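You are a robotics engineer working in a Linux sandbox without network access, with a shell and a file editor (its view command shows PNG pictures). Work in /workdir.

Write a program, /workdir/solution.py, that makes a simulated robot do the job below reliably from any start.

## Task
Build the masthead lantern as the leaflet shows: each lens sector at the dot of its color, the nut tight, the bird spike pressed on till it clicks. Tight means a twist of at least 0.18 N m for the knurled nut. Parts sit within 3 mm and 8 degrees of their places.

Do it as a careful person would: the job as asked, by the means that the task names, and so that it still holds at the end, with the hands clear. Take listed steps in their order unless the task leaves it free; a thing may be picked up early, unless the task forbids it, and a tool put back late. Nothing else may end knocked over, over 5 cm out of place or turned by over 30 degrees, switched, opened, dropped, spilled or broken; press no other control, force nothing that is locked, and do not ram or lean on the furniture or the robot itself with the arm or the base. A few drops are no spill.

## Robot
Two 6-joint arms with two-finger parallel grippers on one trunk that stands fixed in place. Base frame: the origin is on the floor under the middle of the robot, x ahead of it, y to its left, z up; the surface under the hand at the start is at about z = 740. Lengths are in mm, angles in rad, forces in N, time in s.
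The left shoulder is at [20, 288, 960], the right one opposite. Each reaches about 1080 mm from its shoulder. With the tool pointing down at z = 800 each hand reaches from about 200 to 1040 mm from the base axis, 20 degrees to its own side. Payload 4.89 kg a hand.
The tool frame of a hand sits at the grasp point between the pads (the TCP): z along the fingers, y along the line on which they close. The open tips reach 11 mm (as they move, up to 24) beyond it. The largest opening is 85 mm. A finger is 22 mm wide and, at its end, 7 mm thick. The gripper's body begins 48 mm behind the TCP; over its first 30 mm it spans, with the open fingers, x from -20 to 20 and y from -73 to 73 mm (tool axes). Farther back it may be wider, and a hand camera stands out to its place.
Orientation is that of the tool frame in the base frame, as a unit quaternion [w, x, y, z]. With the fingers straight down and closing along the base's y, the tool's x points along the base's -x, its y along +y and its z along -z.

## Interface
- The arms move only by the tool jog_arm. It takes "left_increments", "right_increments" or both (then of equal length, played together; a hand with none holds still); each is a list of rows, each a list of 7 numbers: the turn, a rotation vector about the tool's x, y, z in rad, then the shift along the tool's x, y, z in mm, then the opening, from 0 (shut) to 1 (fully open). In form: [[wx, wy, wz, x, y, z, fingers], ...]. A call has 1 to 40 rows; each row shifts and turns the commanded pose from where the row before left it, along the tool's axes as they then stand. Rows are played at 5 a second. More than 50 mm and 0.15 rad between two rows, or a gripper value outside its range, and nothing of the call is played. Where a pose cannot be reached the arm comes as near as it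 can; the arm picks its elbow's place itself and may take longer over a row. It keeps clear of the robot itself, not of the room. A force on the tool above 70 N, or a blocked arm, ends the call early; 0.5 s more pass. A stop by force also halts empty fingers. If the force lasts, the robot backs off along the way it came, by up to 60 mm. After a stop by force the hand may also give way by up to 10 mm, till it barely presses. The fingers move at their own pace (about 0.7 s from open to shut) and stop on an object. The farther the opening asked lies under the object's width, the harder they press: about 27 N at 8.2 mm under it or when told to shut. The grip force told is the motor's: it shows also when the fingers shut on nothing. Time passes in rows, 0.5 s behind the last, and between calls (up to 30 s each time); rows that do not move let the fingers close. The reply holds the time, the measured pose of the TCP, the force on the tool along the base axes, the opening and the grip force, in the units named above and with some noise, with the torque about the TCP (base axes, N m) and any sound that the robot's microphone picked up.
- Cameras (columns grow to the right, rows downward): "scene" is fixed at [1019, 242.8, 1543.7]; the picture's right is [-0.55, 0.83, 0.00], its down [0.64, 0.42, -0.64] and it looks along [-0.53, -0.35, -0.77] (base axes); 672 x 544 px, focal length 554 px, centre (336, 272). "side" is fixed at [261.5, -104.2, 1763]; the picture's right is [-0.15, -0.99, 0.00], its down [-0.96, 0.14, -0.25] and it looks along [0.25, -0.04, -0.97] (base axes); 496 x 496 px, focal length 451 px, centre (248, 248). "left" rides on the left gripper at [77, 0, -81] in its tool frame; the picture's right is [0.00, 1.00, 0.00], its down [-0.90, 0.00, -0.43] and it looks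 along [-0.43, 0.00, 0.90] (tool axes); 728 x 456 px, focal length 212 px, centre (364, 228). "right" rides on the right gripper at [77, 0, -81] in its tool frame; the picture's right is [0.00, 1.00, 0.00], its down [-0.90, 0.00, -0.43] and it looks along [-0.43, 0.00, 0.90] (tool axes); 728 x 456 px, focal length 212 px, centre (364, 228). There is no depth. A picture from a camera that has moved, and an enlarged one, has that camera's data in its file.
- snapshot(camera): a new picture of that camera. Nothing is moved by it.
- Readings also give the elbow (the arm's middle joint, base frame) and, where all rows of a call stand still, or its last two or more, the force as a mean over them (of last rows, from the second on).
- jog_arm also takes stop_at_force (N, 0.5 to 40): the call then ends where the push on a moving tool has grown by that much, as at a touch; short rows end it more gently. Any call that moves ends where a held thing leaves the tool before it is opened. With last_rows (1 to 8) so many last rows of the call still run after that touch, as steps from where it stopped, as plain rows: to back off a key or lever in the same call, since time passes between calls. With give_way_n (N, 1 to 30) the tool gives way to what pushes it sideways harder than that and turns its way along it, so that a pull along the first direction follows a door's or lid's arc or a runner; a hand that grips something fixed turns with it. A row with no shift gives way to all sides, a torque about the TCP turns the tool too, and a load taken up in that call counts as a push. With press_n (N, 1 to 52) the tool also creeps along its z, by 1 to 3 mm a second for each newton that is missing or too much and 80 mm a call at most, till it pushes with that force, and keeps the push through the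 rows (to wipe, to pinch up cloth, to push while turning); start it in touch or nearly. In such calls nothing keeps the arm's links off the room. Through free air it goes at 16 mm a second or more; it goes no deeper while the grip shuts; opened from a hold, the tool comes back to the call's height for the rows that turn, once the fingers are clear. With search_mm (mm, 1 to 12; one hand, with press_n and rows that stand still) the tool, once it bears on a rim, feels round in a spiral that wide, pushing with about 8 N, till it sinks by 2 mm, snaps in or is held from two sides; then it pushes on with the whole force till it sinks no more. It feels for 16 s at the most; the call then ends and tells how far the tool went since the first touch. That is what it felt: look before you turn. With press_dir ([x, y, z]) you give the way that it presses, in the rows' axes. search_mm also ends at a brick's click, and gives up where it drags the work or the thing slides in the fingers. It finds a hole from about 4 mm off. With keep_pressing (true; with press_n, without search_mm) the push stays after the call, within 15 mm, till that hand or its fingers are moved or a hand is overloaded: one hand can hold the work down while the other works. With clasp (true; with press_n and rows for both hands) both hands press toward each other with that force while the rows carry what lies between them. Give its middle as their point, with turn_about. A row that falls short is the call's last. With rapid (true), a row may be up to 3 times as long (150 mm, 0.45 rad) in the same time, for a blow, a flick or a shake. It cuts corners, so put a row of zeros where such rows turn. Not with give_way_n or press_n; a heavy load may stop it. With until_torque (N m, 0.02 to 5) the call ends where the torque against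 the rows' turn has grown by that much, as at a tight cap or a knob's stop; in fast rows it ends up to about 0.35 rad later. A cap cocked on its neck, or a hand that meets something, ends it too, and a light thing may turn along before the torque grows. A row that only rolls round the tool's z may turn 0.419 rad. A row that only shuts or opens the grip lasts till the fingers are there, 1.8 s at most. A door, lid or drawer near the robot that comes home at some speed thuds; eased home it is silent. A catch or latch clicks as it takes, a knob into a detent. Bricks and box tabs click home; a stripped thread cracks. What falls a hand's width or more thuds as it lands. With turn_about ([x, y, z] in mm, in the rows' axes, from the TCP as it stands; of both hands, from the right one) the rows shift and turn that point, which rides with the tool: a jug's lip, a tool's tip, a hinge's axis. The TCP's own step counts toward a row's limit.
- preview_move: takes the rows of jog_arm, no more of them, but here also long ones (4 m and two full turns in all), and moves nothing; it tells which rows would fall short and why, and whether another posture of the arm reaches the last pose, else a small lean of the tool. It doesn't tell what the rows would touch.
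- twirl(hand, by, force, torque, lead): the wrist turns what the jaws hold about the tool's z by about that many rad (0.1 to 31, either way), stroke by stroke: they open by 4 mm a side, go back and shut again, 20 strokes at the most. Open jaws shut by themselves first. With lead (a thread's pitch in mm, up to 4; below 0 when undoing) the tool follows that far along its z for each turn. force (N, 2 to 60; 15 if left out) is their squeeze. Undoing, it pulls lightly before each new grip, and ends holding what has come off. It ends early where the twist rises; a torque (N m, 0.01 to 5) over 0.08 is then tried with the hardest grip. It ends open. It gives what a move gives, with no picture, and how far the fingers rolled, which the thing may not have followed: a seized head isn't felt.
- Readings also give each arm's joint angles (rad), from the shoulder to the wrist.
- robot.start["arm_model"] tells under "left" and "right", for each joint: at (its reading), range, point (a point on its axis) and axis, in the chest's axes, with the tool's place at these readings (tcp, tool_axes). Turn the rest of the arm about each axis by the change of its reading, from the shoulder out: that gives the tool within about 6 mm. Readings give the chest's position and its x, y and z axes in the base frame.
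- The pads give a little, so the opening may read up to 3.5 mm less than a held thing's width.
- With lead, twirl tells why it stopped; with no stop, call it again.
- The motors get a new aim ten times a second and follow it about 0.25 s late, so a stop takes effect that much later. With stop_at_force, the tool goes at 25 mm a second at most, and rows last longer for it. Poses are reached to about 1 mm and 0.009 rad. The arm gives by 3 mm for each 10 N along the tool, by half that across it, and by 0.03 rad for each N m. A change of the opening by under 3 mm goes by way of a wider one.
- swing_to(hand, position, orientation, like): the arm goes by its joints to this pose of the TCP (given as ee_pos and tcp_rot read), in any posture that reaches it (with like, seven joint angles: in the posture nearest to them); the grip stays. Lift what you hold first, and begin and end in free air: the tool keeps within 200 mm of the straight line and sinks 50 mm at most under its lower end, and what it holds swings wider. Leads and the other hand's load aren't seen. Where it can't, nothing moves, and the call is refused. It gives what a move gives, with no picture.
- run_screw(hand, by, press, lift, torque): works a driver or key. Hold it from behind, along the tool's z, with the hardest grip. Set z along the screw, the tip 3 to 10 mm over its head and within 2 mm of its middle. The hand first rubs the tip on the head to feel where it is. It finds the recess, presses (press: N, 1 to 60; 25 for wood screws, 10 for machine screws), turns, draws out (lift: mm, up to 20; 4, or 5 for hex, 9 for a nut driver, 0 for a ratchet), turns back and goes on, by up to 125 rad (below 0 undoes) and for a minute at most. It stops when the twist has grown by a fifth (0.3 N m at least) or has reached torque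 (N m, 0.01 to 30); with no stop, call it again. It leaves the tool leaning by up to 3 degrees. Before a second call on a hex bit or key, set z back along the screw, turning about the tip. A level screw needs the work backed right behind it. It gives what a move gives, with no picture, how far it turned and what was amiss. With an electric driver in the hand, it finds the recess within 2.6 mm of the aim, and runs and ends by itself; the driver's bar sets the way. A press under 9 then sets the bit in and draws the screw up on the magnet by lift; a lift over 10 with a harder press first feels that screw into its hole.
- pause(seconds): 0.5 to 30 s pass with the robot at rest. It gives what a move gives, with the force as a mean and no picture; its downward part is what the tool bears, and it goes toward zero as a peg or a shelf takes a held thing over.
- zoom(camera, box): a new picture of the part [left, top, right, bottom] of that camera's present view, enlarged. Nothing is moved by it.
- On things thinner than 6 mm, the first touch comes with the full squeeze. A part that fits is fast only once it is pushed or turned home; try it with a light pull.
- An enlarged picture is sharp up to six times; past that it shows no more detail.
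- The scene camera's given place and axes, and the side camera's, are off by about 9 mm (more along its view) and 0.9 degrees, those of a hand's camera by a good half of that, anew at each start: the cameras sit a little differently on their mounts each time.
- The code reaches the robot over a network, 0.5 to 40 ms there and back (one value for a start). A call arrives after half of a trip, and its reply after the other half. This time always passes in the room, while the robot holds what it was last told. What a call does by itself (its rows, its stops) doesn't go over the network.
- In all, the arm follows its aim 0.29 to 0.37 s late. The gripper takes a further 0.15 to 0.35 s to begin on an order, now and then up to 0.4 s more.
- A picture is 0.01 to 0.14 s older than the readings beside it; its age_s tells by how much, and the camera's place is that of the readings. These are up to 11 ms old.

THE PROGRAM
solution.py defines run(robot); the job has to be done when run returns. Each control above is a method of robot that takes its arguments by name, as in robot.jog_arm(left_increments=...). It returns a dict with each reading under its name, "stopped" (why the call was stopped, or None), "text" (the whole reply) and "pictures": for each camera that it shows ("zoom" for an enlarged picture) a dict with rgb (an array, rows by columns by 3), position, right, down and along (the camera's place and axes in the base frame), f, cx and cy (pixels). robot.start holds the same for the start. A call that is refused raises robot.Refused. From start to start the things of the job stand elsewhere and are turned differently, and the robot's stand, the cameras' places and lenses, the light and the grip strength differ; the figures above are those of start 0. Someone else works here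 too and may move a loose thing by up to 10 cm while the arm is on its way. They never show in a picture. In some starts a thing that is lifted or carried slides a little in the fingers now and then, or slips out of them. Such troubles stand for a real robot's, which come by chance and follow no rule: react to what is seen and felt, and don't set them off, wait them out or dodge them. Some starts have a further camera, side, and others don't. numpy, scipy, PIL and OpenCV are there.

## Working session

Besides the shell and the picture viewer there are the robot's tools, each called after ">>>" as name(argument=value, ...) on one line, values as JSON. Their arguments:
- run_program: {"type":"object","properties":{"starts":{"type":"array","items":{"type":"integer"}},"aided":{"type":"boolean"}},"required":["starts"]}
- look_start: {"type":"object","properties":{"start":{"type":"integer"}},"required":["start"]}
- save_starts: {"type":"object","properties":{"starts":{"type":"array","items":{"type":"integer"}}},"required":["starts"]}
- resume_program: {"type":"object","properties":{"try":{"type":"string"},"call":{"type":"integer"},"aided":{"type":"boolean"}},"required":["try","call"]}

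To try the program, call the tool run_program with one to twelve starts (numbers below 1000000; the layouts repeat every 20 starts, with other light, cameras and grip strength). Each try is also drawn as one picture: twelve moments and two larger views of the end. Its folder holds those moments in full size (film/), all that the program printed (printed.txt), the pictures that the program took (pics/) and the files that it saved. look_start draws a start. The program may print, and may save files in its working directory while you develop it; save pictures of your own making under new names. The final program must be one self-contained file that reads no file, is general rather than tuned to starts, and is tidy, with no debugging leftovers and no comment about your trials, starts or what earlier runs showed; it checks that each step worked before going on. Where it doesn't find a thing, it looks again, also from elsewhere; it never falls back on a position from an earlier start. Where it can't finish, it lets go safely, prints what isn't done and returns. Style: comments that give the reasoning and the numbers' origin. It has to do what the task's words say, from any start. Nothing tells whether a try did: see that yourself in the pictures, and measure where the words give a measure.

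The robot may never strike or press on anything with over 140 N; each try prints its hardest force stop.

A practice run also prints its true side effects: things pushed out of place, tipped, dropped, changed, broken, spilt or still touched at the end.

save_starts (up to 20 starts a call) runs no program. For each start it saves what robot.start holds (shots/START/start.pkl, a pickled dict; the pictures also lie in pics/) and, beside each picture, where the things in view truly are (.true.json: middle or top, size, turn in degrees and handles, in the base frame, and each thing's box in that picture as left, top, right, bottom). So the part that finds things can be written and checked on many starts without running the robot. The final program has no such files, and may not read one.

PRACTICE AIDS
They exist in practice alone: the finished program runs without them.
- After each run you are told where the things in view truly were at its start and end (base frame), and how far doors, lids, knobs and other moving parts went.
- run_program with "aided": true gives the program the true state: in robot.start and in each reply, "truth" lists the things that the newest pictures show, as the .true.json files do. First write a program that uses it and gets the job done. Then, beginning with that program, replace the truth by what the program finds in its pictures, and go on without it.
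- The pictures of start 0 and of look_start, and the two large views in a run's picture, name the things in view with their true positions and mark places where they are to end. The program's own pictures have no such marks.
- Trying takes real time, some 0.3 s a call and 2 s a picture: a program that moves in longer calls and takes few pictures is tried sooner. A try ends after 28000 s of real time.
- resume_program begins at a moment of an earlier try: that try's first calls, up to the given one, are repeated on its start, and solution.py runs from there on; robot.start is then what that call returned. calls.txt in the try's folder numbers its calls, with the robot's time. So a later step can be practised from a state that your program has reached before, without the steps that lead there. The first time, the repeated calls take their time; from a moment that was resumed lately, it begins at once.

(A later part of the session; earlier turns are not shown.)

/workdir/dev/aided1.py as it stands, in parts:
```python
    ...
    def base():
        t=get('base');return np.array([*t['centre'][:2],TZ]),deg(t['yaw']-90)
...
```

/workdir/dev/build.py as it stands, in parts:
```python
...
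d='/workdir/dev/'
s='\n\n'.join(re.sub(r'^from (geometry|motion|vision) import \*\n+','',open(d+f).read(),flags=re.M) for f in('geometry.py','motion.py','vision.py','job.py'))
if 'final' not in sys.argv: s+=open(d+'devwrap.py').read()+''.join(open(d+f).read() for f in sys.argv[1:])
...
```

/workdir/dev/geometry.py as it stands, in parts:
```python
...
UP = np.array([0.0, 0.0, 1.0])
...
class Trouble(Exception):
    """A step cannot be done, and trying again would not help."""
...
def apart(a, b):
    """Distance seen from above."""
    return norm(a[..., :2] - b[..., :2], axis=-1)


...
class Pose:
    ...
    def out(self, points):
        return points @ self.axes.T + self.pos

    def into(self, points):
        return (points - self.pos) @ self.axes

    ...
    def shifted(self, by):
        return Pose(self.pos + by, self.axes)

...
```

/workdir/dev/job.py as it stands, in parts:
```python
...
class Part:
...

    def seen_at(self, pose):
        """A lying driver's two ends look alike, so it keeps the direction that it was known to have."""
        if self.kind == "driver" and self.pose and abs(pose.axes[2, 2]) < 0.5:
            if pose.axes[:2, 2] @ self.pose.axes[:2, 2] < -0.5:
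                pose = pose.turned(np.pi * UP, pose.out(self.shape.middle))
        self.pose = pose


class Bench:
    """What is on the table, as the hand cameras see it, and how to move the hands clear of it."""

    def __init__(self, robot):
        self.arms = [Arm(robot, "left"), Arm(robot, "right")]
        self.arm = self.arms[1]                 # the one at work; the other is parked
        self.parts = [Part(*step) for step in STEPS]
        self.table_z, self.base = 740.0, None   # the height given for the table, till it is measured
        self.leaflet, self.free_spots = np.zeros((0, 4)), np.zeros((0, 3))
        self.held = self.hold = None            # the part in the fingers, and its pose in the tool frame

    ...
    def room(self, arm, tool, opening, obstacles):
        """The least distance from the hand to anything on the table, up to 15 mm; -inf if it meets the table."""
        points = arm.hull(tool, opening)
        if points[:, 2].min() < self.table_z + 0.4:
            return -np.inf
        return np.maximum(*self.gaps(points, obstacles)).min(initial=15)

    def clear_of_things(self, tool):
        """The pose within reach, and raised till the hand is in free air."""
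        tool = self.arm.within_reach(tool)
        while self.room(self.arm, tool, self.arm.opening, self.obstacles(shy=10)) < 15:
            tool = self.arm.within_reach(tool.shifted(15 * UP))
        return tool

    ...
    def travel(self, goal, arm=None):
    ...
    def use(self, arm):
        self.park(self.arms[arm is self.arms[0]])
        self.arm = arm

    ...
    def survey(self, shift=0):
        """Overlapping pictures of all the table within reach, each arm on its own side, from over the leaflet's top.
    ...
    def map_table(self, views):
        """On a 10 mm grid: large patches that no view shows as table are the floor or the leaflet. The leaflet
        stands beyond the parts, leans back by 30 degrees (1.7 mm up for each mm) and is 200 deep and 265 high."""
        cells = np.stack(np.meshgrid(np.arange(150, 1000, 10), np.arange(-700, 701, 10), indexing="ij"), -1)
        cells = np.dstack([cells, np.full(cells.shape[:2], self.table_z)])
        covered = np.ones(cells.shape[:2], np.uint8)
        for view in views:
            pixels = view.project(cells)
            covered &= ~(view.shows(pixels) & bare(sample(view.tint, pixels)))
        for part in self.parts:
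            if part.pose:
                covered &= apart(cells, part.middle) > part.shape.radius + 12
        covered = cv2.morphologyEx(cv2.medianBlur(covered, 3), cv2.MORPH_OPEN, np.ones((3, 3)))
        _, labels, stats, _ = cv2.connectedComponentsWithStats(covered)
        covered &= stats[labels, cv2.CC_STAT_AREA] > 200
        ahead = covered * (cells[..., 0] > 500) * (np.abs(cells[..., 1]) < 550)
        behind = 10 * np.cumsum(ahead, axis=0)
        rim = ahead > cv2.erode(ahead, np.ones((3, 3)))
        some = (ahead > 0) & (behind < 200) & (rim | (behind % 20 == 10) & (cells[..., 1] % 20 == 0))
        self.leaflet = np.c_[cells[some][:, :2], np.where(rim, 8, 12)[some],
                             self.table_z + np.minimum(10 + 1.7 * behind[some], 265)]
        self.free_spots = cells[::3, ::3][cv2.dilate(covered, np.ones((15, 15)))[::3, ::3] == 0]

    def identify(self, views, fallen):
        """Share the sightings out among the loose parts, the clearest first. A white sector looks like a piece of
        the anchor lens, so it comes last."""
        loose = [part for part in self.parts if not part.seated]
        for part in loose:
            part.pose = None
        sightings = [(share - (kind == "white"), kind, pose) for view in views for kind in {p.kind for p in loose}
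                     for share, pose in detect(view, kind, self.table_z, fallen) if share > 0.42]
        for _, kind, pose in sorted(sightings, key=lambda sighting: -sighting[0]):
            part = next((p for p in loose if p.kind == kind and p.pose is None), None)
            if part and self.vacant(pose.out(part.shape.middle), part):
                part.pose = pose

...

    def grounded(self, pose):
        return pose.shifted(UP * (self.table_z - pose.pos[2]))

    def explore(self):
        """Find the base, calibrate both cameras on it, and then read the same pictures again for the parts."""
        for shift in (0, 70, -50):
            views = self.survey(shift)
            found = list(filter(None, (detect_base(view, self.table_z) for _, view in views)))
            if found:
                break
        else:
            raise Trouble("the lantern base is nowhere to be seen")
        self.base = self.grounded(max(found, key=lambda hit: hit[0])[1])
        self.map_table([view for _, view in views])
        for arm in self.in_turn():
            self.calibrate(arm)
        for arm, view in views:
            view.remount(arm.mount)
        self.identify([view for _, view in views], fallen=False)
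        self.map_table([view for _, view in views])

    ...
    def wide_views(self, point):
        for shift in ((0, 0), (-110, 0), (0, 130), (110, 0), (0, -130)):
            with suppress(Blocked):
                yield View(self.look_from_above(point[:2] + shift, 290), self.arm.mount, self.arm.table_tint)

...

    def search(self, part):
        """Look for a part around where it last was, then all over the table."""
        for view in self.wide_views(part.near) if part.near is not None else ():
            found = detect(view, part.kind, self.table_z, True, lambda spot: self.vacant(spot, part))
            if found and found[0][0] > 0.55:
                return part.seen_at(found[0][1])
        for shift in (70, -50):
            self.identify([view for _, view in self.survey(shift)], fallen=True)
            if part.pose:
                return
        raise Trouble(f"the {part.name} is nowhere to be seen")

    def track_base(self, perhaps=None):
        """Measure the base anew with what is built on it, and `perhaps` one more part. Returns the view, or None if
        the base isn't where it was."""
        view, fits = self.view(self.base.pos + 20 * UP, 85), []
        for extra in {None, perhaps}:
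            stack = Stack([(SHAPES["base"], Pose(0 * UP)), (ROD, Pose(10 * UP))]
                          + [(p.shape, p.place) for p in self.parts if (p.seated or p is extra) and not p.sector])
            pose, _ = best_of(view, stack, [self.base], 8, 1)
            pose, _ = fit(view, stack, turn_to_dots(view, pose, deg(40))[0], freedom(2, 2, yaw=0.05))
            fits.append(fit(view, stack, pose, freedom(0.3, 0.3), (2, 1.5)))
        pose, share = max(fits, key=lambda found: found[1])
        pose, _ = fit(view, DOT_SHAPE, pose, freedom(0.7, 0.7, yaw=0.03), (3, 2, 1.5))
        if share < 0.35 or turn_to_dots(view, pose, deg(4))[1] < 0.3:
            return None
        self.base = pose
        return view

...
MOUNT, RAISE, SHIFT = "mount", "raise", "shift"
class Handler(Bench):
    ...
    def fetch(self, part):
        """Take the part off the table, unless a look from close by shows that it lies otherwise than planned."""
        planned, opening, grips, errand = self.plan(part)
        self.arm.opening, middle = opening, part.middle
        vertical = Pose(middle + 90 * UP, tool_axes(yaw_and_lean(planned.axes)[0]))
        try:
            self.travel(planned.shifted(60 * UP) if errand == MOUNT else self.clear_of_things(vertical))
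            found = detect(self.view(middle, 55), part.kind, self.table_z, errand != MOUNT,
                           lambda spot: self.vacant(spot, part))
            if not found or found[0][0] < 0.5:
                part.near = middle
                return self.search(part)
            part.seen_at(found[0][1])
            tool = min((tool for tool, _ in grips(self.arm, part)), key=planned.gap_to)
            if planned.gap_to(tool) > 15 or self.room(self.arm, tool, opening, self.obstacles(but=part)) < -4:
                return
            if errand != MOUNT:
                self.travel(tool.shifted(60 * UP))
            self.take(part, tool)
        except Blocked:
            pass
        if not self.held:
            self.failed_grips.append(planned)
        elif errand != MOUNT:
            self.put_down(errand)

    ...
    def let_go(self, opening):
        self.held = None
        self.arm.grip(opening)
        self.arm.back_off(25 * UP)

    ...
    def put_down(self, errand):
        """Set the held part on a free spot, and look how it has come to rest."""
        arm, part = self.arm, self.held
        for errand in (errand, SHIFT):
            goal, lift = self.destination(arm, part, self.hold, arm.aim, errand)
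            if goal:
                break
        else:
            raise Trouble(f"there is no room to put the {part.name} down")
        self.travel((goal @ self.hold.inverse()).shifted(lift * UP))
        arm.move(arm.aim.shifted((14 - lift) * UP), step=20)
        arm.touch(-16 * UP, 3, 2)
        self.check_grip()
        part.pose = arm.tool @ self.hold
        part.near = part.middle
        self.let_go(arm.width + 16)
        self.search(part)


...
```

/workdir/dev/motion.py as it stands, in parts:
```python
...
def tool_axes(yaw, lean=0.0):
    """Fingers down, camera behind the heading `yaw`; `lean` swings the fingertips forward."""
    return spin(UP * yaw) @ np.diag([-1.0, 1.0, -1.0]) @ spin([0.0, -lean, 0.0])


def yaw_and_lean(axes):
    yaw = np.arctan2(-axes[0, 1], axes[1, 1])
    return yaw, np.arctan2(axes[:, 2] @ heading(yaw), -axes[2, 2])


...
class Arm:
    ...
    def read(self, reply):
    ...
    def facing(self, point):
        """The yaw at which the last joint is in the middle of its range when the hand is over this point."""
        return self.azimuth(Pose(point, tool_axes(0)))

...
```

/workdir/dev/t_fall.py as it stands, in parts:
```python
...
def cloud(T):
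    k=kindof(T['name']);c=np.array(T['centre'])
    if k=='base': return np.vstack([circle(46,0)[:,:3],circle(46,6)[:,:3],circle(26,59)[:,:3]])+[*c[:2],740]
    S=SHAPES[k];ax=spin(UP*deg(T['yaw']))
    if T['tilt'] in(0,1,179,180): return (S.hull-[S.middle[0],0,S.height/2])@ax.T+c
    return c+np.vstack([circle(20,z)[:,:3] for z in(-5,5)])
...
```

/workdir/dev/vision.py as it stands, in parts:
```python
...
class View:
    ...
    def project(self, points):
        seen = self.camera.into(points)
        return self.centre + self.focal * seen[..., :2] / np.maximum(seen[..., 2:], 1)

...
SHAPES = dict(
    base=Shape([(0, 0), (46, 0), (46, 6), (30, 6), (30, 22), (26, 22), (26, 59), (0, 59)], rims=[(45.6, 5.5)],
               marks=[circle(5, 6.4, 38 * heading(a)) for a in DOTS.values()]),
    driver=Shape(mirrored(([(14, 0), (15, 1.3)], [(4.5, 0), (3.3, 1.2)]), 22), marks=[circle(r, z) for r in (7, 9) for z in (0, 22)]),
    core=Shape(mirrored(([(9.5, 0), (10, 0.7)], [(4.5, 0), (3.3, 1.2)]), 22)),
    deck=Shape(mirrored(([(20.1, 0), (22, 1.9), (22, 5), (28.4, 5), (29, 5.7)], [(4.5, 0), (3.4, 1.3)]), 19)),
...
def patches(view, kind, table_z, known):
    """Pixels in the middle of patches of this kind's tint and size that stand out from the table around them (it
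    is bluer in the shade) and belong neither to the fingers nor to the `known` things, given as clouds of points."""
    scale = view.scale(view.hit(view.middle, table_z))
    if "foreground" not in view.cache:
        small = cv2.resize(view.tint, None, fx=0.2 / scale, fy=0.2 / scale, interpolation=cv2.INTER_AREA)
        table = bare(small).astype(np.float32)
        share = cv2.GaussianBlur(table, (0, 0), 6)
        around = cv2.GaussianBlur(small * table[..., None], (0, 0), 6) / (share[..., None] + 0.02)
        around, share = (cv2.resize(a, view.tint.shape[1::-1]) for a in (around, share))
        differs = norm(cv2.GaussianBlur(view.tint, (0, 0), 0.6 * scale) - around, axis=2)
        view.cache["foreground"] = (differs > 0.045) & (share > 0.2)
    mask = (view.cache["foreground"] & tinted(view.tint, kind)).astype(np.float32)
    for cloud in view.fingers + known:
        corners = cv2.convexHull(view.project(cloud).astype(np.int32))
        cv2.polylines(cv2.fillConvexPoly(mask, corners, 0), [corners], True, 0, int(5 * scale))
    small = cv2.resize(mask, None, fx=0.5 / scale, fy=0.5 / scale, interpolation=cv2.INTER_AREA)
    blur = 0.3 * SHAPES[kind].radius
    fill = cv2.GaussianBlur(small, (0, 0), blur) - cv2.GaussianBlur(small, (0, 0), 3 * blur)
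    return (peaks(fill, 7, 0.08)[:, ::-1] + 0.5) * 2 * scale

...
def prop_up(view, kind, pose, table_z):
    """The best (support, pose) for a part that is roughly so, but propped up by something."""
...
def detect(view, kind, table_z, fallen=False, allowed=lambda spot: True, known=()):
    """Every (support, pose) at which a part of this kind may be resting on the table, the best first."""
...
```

View /workdir/v/a.png

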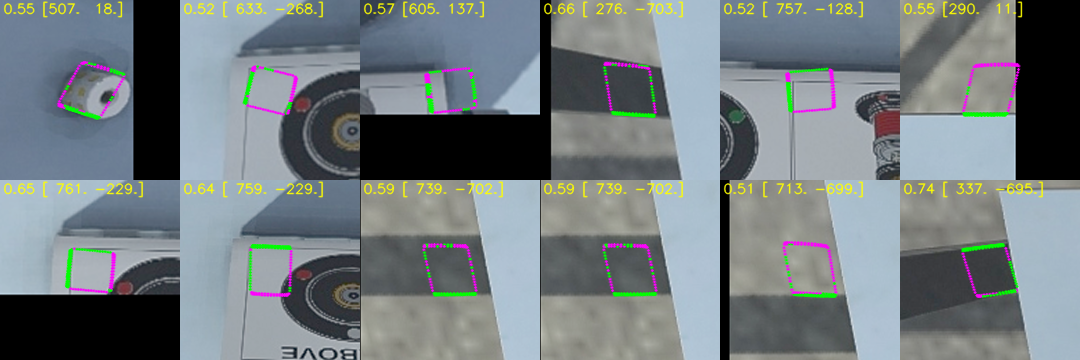

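```bash
cd /workdir/dev; python - <<'E'
s=open('job.py').read()
a=s.index('    def seen_at(');b=s.index('class Bench:')
s=s[:a].rstrip()+'\n\n\n'+s[b:]
s=s.replace('''        self.leaflet, self.free_spots = np.zeros((0, 4)), np.zeros((0, 3))
''','''        self.leaflet, self.free_spots, self.not_table = np.zeros((0, 4)), np.zeros((0, 3)), np.zeros((0, 3))
''')
s=s.replace('''        self.free_spots = cells[::3, ::3][cv2.dilate(covered, np.ones((15, 15)))[::3, ::3] == 0]
''','''        self.free_spots = cells[::3, ::3][cv2.dilate(covered, np.ones((15, 15)))[::3, ::3] == 0]
        self.not_table = cells[covered > 0]
''')
a=s.index('    def identify(');b=s.index('    def grounded(')
s=s[:a]+'''    def identify(self, views):
        """Share the sightings of upright parts out among the steps, the clearest first. A white sector looks like
        a piece of the anchor lens, so it comes last."""
        sightings = [(share - (kind == "white"), kind, pose) for view in views for kind in {p.kind for p in self.parts}
                     for share, pose in detect(view, kind, self.table_z) if share > 0.42]
        for _, kind, pose in sorted(sightings, key=lambda sighting: -sighting[0]):
            part = next((p for p in self.parts if p.kind == kind and p.pose is None), None)
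            if part and self.vacant(pose.out(part.shape.middle), part):
                part.pose = pose

    def others(self, part):
        return [other for other in self.parts if other.pose and other is not part and not other.seated]

    def vacant(self, spot, part):
        """Whether the part's middle can be there: not on the lantern, another part, the leaflet or the floor."""
        return (apart(spot, self.base.pos) > 36
                and all(apart(spot, other.middle) > other.shape.radius * (1 - 0.5 * other.sector) + 3
                        for other in self.others(part))
                and (apart(self.not_table, spot) < 15).sum() < 6)

    def sightings(self, view, part, fallen=True):
        known = [other.pose.out(other.shape.hull) for other in self.others(part)]
        known += [self.base.out(SHAPES["base"].hull), self.leaflet[self.leaflet[:, 3] > self.table_z + 40][:, [0, 1, 3]]]
        return detect(view, part.kind, self.table_z, fallen, lambda spot: self.vacant(spot, part), known)

'''+s[b:]
s=s.replace("self.identify([view for _, view in views], fallen=False)","self.identify([view for _, view in views])")
a=s.index('    def search(self, part):');b=s.index('    def track_base(')
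s=s[:a]+'''    def recognise(self, part, middle, fallen=True):
        """The part's pose from a picture taken close to where its middle should be, or None."""
        view = self.view(middle, 55)
        found = self.sightings(view, part, fallen)[:3]
        if fallen and found and found[0][0] < 0.7:
            propped = [prop_up(view, part.kind, pose, self.table_z) for _, pose in found]
            found += [(share - 0.12, pose) for share, pose in propped]
        share, pose = max(found, key=lambda item: item[0], default=(0, None))
        return pose if share > 0.5 else None

    def look_closely(self, part, middle, yaw=None):
        """The same from straight above, with the TCP 90 mm over the part if there is room."""
        yaw = self.arm.facing(middle) if yaw is None else yaw
        with suppress(Blocked):
            self.travel(self.clear_of_things(Pose(middle + 90 * UP, tool_axes(yaw))))
            return self.recognise(part, middle)

    def search_views(self, part):
        """(arm, view, the support that is worth a close look at once): around where the part last was, then all over
        the table. None in place of a view ends a round, and then fainter sightings get their turn."""
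        if part.near is not None:
            yield from ((self.arm, view, 0.55) for view in self.wide_views(part.near))
            yield self.arm, None, 0.35
        for shift in (70, -50):
            yield from ((arm, view, 0.65) for arm, view in self.survey(shift))
            yield self.arm, None, 0.35

    def search(self, part):
        part.pose, pending, refuted = None, [], []
        for arm, view, enough in self.search_views(part):
            if view:
                pending += [(share, arm, pose.out(part.shape.middle)) for share, pose in self.sightings(view, part)]
                pending.sort(key=lambda sighting: -sighting[0])
            fresh = (sighting for sighting in pending if all(apart(sighting[2], spot) > 25 for spot in refuted))
            for share, arm, middle in islice(fresh, 3):
                if share > enough:
                    self.use(arm)
                    part.pose = self.look_closely(part, middle)
                    if part.pose:
                        return
                    refuted.append(middle)
        raise Trouble(f"the {part.name} is nowhere to be seen")

'''+s[b:]
a=s.index('        self.arm.opening, middle = opening, part.middle');b=s.index('            tool = min((tool for tool, _ in grips')
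s=s[:a]+'''        self.arm.opening, part.near = opening, part.middle
        try:
            if errand == MOUNT:
                self.travel(planned.shifted(60 * UP))
                part.pose = self.recognise(part, part.near, fallen=False)
            else:
                part.pose = self.look_closely(part, part.near, yaw_and_lean(planned.axes)[0])
            if not part.pose:
                return
'''+s[b:]
s=s.replace('''        part.pose = arm.tool @ self.hold
        part.near = part.middle
        self.let_go(arm.width + 16)
        self.search(part)
''','''        part.near = (arm.tool @ self.hold).out(part.shape.middle)
        self.let_go(arm.width + 16)
        part.pose = self.look_closely(part, part.near)
''')
open('job.py','w').write(s)
s=open('vision.py').read()
s=s.replace('''        corners = cv2.convexHull(view.project(cloud).astype(np.int32))
        cv2.polylines(cv2.fillConvexPoly(mask, corners, 0), [corners], True, 0, int(5 * scale))
''','''        cloud = cloud[view.camera.into(cloud)[:, 2] > 20]
        if len(cloud):
            corners = cv2.convexHull(view.project(cloud).astype(np.int32))
            cv2.polylines(cv2.fillConvexPoly(mask, corners, 0), [corners], True, 0, int(5 * scale))
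''')
open('vision.py','w').write(s)
E
grep -n "def wide_views" -A6 job.py
```

```text
265:    def wide_views(self, point):
266-        for shift in ((0, 0), (-110, 0), (0, 130), (110, 0), (0, -130)):
267-            with suppress(Blocked):
268-                yield View(self.look_from_above(point[:2] + shift, 290), self.arm.mount, self.arm.table_tint)
269-
270-    def search_base(self):
271-        """A thing is moved by 100 mm at most."""
```

```bash
cd /workdir/dev; ls -la; wc -l geometry.py motion.py vision.py job.py; cat build.py; cat devwrap.py
```

```text
total 552
drwxr-xr-x 3 agent agent   4096 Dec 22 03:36 .
drwxr-xr-x 8 agent agent   4096 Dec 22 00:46 ..
drwxr-xr-x 2 agent agent   4096 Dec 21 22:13 __pycache__
-rw-r--r-- 1 agent agent   9951 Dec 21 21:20 aided1.py
-rw-r--r-- 1 agent agent    395 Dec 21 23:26 build.py
-rw-r--r-- 1 agent agent   1887 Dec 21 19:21 cal0.py
-rw-r--r-- 1 agent agent   2027 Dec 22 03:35 d2.py
-rw-r--r-- 1 agent agent   2253 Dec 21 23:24 data.py
-rw-r--r-- 1 agent agent 186137 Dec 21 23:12 det.pkl
-rw-r--r-- 1 agent agent   4208 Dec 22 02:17 devwrap.py
-rw-r--r-- 1 agent agent   1862 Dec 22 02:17 dg.py
-rw-r--r-- 1 agent agent   4171 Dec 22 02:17 fake.py
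-rw-r--r-- 1 agent agent   2185 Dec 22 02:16 geometry.py
-rw-r--r-- 1 agent agent  45192 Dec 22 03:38 job.py
-rw-r--r-- 1 agent agent  34012 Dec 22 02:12 job_v24.py
-rw-r--r-- 1 agent agent   1624 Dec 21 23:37 lg.py
-rw-r--r-- 1 agent agent   4435 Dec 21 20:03 lib0.py
-rw-r--r-- 1 agent agent    633 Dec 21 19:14 mont.py
-rw-r--r-- 1 agent agent   9448 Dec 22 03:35 motion.py
-rw-r--r-- 1 agent agent   8326 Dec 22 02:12 motion_v24.py
-rw-r--r-- 1 agent agent   6004 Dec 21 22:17 mounts.pkl
-rw-r--r-- 1 agent agent   1142 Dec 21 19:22 ortho.py
-rw-r--r-- 1 agent agent   1268 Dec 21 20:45 proxy.py
-rw-r--r-- 1 agent agent   1489 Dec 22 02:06 slides.py
-rw-r--r-- 1 agent agent    863 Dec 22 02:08 slips.py
-rw-r--r-- 1 agent agent   1051 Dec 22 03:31 st.py
-rw-r--r-- 1 agent agent   1106 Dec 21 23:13 t_base.py
-rw-r--r-- 1 agent agent   1558 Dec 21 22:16 t_cal.py
-rw-r--r-- 1 agent agent   1212 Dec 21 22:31 t_col.py
-rw-r--r-- 1 agent agent    943 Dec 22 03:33 t_core.py
-rw-r--r-- 1 agent agent   1671 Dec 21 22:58 t_det.py
-rw-r--r-- 1 agent agent   2335 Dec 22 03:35 t_fall.py
-rw-r--r-- 1 agent agent    818 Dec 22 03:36 t_fp.py
-rw-r--r-- 1 agent agent    382 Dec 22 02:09 t_g.py
-rw-r--r-- 1 agent agent   1980 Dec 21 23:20 t_held.py
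-rw-r--r-- 1 agent agent   1376 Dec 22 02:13 t_hold.py
-rw-r--r-- 1 agent agent   1372 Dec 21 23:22 t_leaf.py
-rw-r--r-- 1 agent agent   1944 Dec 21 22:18 t_map.py
-rw-r--r-- 1 agent agent   2522 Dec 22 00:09 t_map2.py
-rw-r--r-- 1 agent agent    760 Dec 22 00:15 t_map3.py
-rw-r--r-- 1 agent agent    657 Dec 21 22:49 t_miss.py
-rw-r--r-- 1 agent agent    289 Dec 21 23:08 t_prof.py
-rw-r--r-- 1 agent agent   1237 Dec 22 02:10 t_rel.py
-rw-r--r-- 1 agent agent   1184 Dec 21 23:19 t_seat.py
-rw-r--r-- 1 agent agent   2257 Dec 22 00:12 t_seat2.py
-rw-r--r-- 1 agent agent   2613 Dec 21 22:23 t_sec.py
-rw-r--r-- 1 agent agent    660 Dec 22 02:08 t_slip.py
-rw-r--r-- 1 agent agent   1863 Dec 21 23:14 t_stack.py
-rw-r--r-- 1 agent agent   1642 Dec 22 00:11 t_tb.py
-rw-r--r-- 1 agent agent    556 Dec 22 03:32 t_v.py
-rw-r--r-- 1 agent agent  23453 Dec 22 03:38 vision.py
-rw-r--r-- 1 agent agent  22005 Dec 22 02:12 vision_v24.py
-rw-r--r-- 1 agent agent   1768 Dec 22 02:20 x_drop.py
-rw-r--r-- 1 agent agent   1853 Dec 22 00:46 x_nut.py
   87 geometry.py
  202 motion.py
  426 vision.py
  854 job.py
 1569 total
import sys,re
d='/workdir/dev/'
s='\n\n'.join(re.sub(r'^from (geometry|motion|vision) import \*\n+','',open(d+f).read(),flags=re.M) for f in('geometry.py','motion.py','vision.py','job.py'))
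if 'final' not in sys.argv: s+=open(d+'devwrap.py').read()+''.join(open(d+f).read() for f in sys.argv[1:])
open('/workdir/solution.py','w').write(s);compile(s,'s','exec');print(len(s.split('\n')),'lines')


# ---- practice logging ----
import pickle, sys, time, traceback, builtins
_run = run
class _Proxy:
    def __init__(s, robot):
        s.r = robot; s.start = robot.start; s.Refused = robot.Refused; s.log = []; s.n = 0; s.t = 0; s.truth = robot.start.get('truth')
    def tag(s):
        f = sys._getframe(2); names = []; part = ''
        while f and f.f_code.co_name not in ('build', 'run'):
            names.append(f.f_code.co_name)
            if f.f_code.co_name in ('advance', 'trial'): part = f.f_locals['part'].kind
            f = f.f_back
        return part + ':' + '/'.join(n for n in names[::-1] if n not in ('advance', 'trial', 'experiment', 'play', 'move', 'picture', 'view', '<listcomp>', 'explore', 'mount', 'wrapper'))
    def __getattr__(s, name):
        def f(**k):
            r = getattr(s.r, name)(**k)
            e = {a: b for a, b in r.items() if a not in ('pictures', 'text')}
            e['msg'] = ' | '.join(l for l in r['text'].split('\n') if not l.startswith(('left_', 'right_', 'chest', 't:')))
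            e['call'] = name; e['args'] = {a: (b if not a.endswith('increments') else len(b)) for a, b in k.items()}; e['tag'] = s.tag()
            s.t = r.get('t', s.t)
            for c, p in (r.get('pictures') or {}).items():
                s.n += 1; fn = f'i{s.n:03d}.jpg'; cv2.imwrite(fn, p['rgb'][..., ::-1], [cv2.IMWRITE_JPEG_QUALITY, 97])
                e['pic'] = {a: b for a, b in p.items() if a != 'rgb'}; e['pic']['file'] = fn
                arm = s.b.arms[k['camera'] == 'right']
                e.update(side=arm.side, mount=arm.mount, tint=arm.table_tint, pos=arm.tool.pos, axes=arm.tool.axes)
            if 'truth' in r: s.truth = r['truth']
            s.log.append(e); return r
        return f
    def note(s, *a, **k):
        s.log.append(dict(call='note', tag=s.tag(), t=s.t, msg=' '.join(str(x) for x in a), **k))
def run(robot):
    global print
    np.set_printoptions(precision=2, suppress=True)
    R = _Proxy(robot); t0 = time.process_time()
    print = R.note
    init = Builder.__init__
    def grab(self, robot): init(self, robot); R.b = self
    Builder.__init__ = grab
    def spy(name, show):
        inner = globals()[name]
        def wrapper(*a, **k):
            out = inner(*a, **k); msg = show(a, out)
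            if msg: R.note('#' + name, msg)
            return out
        globals()[name] = wrapper
    def pp(p): return f'{p.pos.round(1)} y{np.degrees(p.yaw):.1f} zz{p.axes[2, 2]:.2f}'
    spy('detect', lambda a, o: o and a[1] + ' ' + '; '.join(f'{s:.2f} {pp(p)}' for s, p in o[:2]))
    spy('detect_base', lambda a, o: o and f'{o[0]:.2f} {pp(o[1])}')
    spy('adjust', lambda a, o: 'failed' if o[0] is None else f'{len(a[0])} {o[0][:3]} {np.degrees(o[0][3:])} {pp(o[1])} {o[2]:.2f}')
    def spym(name, show):
        inner = getattr(Builder, name)
        def wrapper(self, *a, **k):
            out = inner(self, *a, **k); R.note('#' + name, show(self, a, out), base=(self.base.pos, self.base.axes), hold=self.hold and (self.hold.pos, self.hold.axes)); return out
        setattr(Builder, name, wrapper)
    spym('track_base', lambda b, a, o: f'{bool(o)} {pp(b.base)}')
    spym('measure_hold', lambda b, a, o: f'{b.hold.pos} {pp(b.arm.tool @ b.hold)}')
    spym('plan', lambda b, a, o: f'{b.arm.side} {o[0].pos.round()} {np.degrees(yaw_and_lean(o[0].axes)).round()} w{o[1]:.0f} tilt{np.degrees(a[0].tilt(a[0].pose)):.0f} {o[3]}')
    spym('identify', lambda b, a, o: '; '.join(f'{p.kind} {p.pose and p.middle.round()}' for p in b.parts if not p.seated))
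    spym('lower_into_groove', lambda b, a, o: f'{o} {b.bottom():.1f}')
    spym('thread_on_rod', lambda b, a, o: f'{o} {b.bottom():.1f}')
    spym('out_of_seat', lambda b, a, o: f'{a[0].kind} off {o:.1f}')
    spym('take', lambda b, a, o: f'{bool(b.held)}')
    spym('take_back', lambda b, a, o: f'{a[0].kind} {bool(b.held)}')
    try:
        if 'experiment' in globals(): experiment(R, Builder(R))
        else: _run(R)
    except Exception as e:
        R.note('EXC', traceback.format_exc()); builtins.print('EXC', repr(e)[:80])
    builtins.print('t', round(R.t), 'cpu', round(time.process_time() - t0), 'pics', R.n)
    pickle.dump(R.log, open('log.pkl', 'wb'))
```

```bash
cd /workdir/dev; cat geometry.py motion.py
```

```text
from contextlib import suppress
from dataclasses import dataclass
from functools import cache
from itertools import islice, product

import cv2
import numpy as np
from scipy.optimize import least_squares
from scipy.spatial import cKDTree
from scipy.spatial.transform import Rotation

UP = np.array([0.0, 0.0, 1.0])
deg = np.radians
norm = np.linalg.norm


class Trouble(Exception):
    """A step cannot be done, and trying again would not help."""


class Blocked(Trouble):
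    """An arm did not get where it was sent."""


class Dropped(Exception):
    """The part is no longer between the fingers."""


def spin(vector):
    return Rotation.from_rotvec(vector).as_matrix()


def rotvec(matrix):
    return Rotation.from_matrix(matrix).as_rotvec()


def heading(angle):
    return np.array([np.cos(angle), np.sin(angle), 0.0])


def wrap(angle):
    return (angle + np.pi) % (2 * np.pi) - np.pi


def apart(a, b):
    """Distance seen from above."""
    return norm(a[..., :2] - b[..., :2], axis=-1)


def grid(reach, step):
    ticks = np.arange(-int(reach / step), int(reach / step) + 1) * step
    return np.array(list(product(ticks, ticks, [0.0])))


class Pose:
    def __init__(self, pos, axes=np.eye(3)):
        self.pos, self.axes = np.array(pos, float), axes

    def __matmul__(self, other):
        return Pose(self.out(other.pos), self.axes @ other.axes)

    def out(self, points):
        return points @ self.axes.T + self.pos

    def into(self, points):
        return (points - self.pos) @ self.axes

    def inverse(self):
        return Pose(-self.pos @ self.axes, self.axes.T)

    def shifted(self, by):
        return Pose(self.pos + by, self.axes)

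    def turned(self, by, about):
        turn = spin(by)
        return Pose(about + turn @ (self.pos - about), turn @ self.axes)

    def angle_to(self, other):
        return norm(rotvec(self.axes.T @ other.axes))

    def gap_to(self, other):
        """One figure for shift and turn: the turn counts as much as it moves a point 60 mm out."""
        return norm(self.pos - other.pos) + 60 * self.angle_to(other)

    @property
    def yaw(self):
        return np.arctan2(self.axes[1, 0], self.axes[0, 0])
from geometry import *


def tool_axes(yaw, lean=0.0):
    """Fingers down, camera behind the heading `yaw`; `lean` swings the fingertips forward."""
    return spin(UP * yaw) @ np.diag([-1.0, 1.0, -1.0]) @ spin([0.0, -lean, 0.0])


def yaw_and_lean(axes):
    yaw = np.arctan2(-axes[0, 1], axes[1, 1])
    return yaw, np.arctan2(axes[:, 2] @ heading(yaw), -axes[2, 2])


def fingertip(width):
    """How far the tips reach past the TCP: they swing on a 57 mm link, from 24 mm shut to 11 mm open."""
    sine = width / 114.3 - 0.092
    return 24.3 - 57.15 * (1 - np.sqrt(1 - sine ** 2))


@cache
def gripper_hull(width):
    """Points that fill the fingers, their links, the body, the camera and the flange (tool frame)."""
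    half = width / 2
    boxes = [(-11, 11, half, half + 13, -15, fingertip(width)),
             (-14, 14, half, 35 + 0.37 * width, -40, -15),
             (-20, 20, 0, 60 + 0.15 * width, -80, -48),
             (-52, 37, 0, 37, -120, -80),
             (37, 100, 0, 25, -120, -80),
             (-37, 37, 0, 37, -240, -120)]
    points = np.vstack([list(product(*(np.linspace(a, b, int((b - a) / 15) + 2) for a, b in zip(box[::2], box[1::2]))))
                        for box in boxes])
    return np.vstack([points, points * [1, -1, 1]])


WRIST_HULL = grid(50, 25) - 55 * UP


def camera_pose(picture):
    left, _, right = np.linalg.svd(np.array([picture[key] for key in ("right", "down", "along")]).T)
    return Pose(picture["position"], left @ right)


class Arm:
    """One arm: where it is, where it was told to be, and the rows that take it elsewhere."""
    NEAREST, LONGEST = 310, 800

    def __init__(self, robot, side):
        self.robot, self.side = robot, side
        self.sign = 1 if side == "left" else -1
        start = robot.start
        self.pivot = np.add(start["chest position"],
                            np.array(start["arm_model"][side]["point"][0]) @ start["chest axes"])
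        self.opening, self.heard_snap = 85.0, False
        self.read(start)
        self.aim = self.tool
        self.lens = start["pictures"][side]
        self.camera = self.tool.inverse() @ camera_pose(self.lens)
        self.mount, self.table_tint = np.zeros(6), np.zeros(2, np.float32)

    def read(self, reply):
        w, x, y, z = reply[self.side + "_tcp_rot"]
        self.tool = Pose(reply[self.side + "_ee_pos"], Rotation.from_quat([x, y, z, w]).as_matrix())
        self.force = np.array(reply[self.side + "_force"])
        self.width = reply[self.side + "_width"]
        self.stopped = reply["stopped"]
        self.overloaded = "limit" in (self.stopped or "")
        self.heard_snap |= "snap" in str(reply.get("heard"))

    def out_to_wrist(self, tool):
        return (tool.pos - 242 * tool.axes[:, 2] - self.pivot) * [1, 1, 0]

    def azimuth(self, tool):
        out = self.out_to_wrist(tool)
        return np.arctan2(out[1], out[0]) + self.sign * np.arcsin(min(1, 134 / norm(out)))

    def facing(self, point):
        """The yaw at which the last joint is in the middle of its range when the hand is over this point."""
        return self.azimuth(Pose(point, tool_axes(0)))

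    def posture(self, tool):
        """The end of the forearm, the stretch to it from the shoulder, and the roll of the last joint."""
        across = heading(self.azimuth(tool) + np.pi / 2)
        link = np.cross(tool.axes[:, 2], across)
        link /= norm(link)
        wrist = tool.pos - 242 * tool.axes[:, 2] - 100 * link
        stretch = norm(np.cross(wrist - self.pivot, across))
        return wrist, stretch, np.arctan2(tool.axes[:, 1] @ link, -tool.axes[:, 0] @ link)

    def reaches(self, tool):
        _, stretch, roll = self.posture(tool)
        return norm(self.out_to_wrist(tool)) > self.NEAREST - 5 and stretch < self.LONGEST and abs(roll) < 2.9

    def hull(self, tool, opening):
        wrist = self.posture(tool)[0]
        return np.vstack([tool.out(gripper_hull(round(opening))), wrist + WRIST_HULL])

    def within_reach(self, tool):
        """The pose, moved straight toward the shoulder or away from it as far as the arm's reach asks."""
        out = self.out_to_wrist(tool)
        return tool.shifted(out / norm(out) * (max(0, self.NEAREST - norm(out))
                                               - 1.3 * max(0, self.posture(tool)[1] - self.LONGEST + 5)))

    def between(self, begin, end, step, turn=0.13):
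        """Poses after `begin` up to `end`, turning the way that doesn't wind the last joint to its stop."""
        angles, rests = [], []
        for pose in (begin, end):
            yaw, lean = yaw_and_lean(pose.axes)
            middle = self.azimuth(pose) if begin.angle_to(end) > 0.15 or not angles else angles[0][0]
            angles.append(np.array([middle + wrap(yaw - middle), lean]))
            rests.append(rotvec(tool_axes(yaw, lean).T @ pose.axes))
        count = 1 + int(max(norm(end.pos - begin.pos) / step,
                            (norm(angles[1] - angles[0]) + norm(rests[1] - rests[0])) / turn))
        return [Pose(pos, tool_axes(*angle) @ spin(rest)) for pos, angle, rest in
                zip(*(np.linspace(*ends, count + 1)[1:] for ends in ((begin.pos, end.pos), angles, rests)))]

    def rows(self, poses):
        steps = [a.inverse() @ b for a, b in zip([self.aim] + poses, poses)]
        return [[round(float(v), 6) for v in (*rotvec(s.axes), *s.pos, self.opening / 85)] for s in steps]

    def can_visit(self, tools):
        """Ask the robot itself, which also knows its body and the other arm."""
        poses = [self.aim]
        for tool in tools:
            poses += [self.within_reach(pose) for pose in self.between(poses[-1], tool, 200, 0.6)[:-1]] + [tool]
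        try:
            reply = self.robot.preview_move(**{self.side + "_increments": self.rows(poses[1:])})
        except self.robot.Refused:
            return True
        return "fall short" not in reply["text"]

    def play(self, poses, **options):
        """One row for each pose. True if none was stopped and the hand is where it was sent."""
        for first in range(0, len(poses), 40):
            some = poses[first:first + 40]
            self.read(self.robot.jog_arm(**{self.side + "_increments": self.rows(some)}, **options))
            self.aim = some[-1]
            miss = max(norm(self.tool.pos - self.aim.pos), 100 * self.tool.angle_to(self.aim))
            if self.stopped or miss > 1.8:
                self.aim = self.tool
            if self.stopped or miss > 6:
                return False
        return True

    def move(self, *corners, step=40.0, **options):
        poses = [self.aim]
        for corner in corners:
            poses += self.between(poses[-1], corner, step)
        return self.play(poses[1:] + poses[-1:], **options)

    def touch(self, by, force, step=5.0):
        """Move straight till something pushes back with this force. True if the move was stopped."""
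        begin = self.aim
        self.move(begin.shifted(by), step=step, stop_at_force=force)
        if self.stopped:
            self.aim = begin.shifted(by * ((self.tool.pos - begin.pos) @ by) / (by @ by))
        return bool(self.stopped)

    def settle(self, tool, point):
        """Bring `point` (tool frame) right over its place. The joints stick, so each try comes from 5 mm above."""
        arrived = self.move(tool, step=5, stop_at_force=8)
        for _ in range(3):
            error = tool.out(point) - self.tool.out(point)
            if not arrived or norm(error * [1, 1, 0.6]) < 0.5:
                break
            aim = self.aim.shifted(0.3 * error)
            arrived = self.move(aim.shifted(5 * UP), aim.shifted(5 * UP), aim)
        return arrived

    def back_off(self, by):
        """Move away from a thing. Losing touch with it can end the call, and the move is then taken up again."""
        goal = self.aim.shifted(by)
        if not self.move(goal, step=12):
            self.move(goal, step=12)

    def press_down(self, force):
        self.play([self.aim] * 8, press_n=force, press_dir=[float(v) for v in -UP @ self.aim.axes], keep_pressing=True)
        self.aim = self.tool

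    def twirl(self, **options):
        """Returns how far the fingers rolled. The controller may break the call off; the hand then stays put."""
        try:
            reply = self.robot.twirl(hand=self.side, **options)
        except self.robot.Refused:
            reply = self.robot.pause(seconds=0.5)
        self.read(reply)
        self.aim, self.opening = self.tool, max(self.width, 34)
        return reply.get("fingers rolled", 0)

    def grip(self, opening):
        self.opening = float(np.clip(opening, 0, 85))
        self.play([self.aim] * 3)

    def picture(self, point, reach):
        """An enlarged picture of what lies within `reach` mm of the point."""
        seen = (self.tool @ self.camera).into(point)
        half = np.array(self.lens["rgb"].shape[1::-1]) / 2
        box = half * np.clip(reach * self.lens["f"] / seen[2] / half[1], 1 / 6, 1)
        middle = np.clip([self.lens["cx"], self.lens["cy"]] + self.lens["f"] * seen[:2] / seen[2], box, 2 * half - box)
        reply = self.robot.zoom(camera=self.side, box=[*map(float, middle - box), *map(float, middle + box)])
        hull = gripper_hull(round(self.width))
        fingers = [self.tool.out(hull[(hull[:, 2] > -45) & (hull[:, 1] * side >= 0)]) for side in (-1, 1)]
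        return dict(reply["pictures"]["zoom"], fingers=fingers)
```

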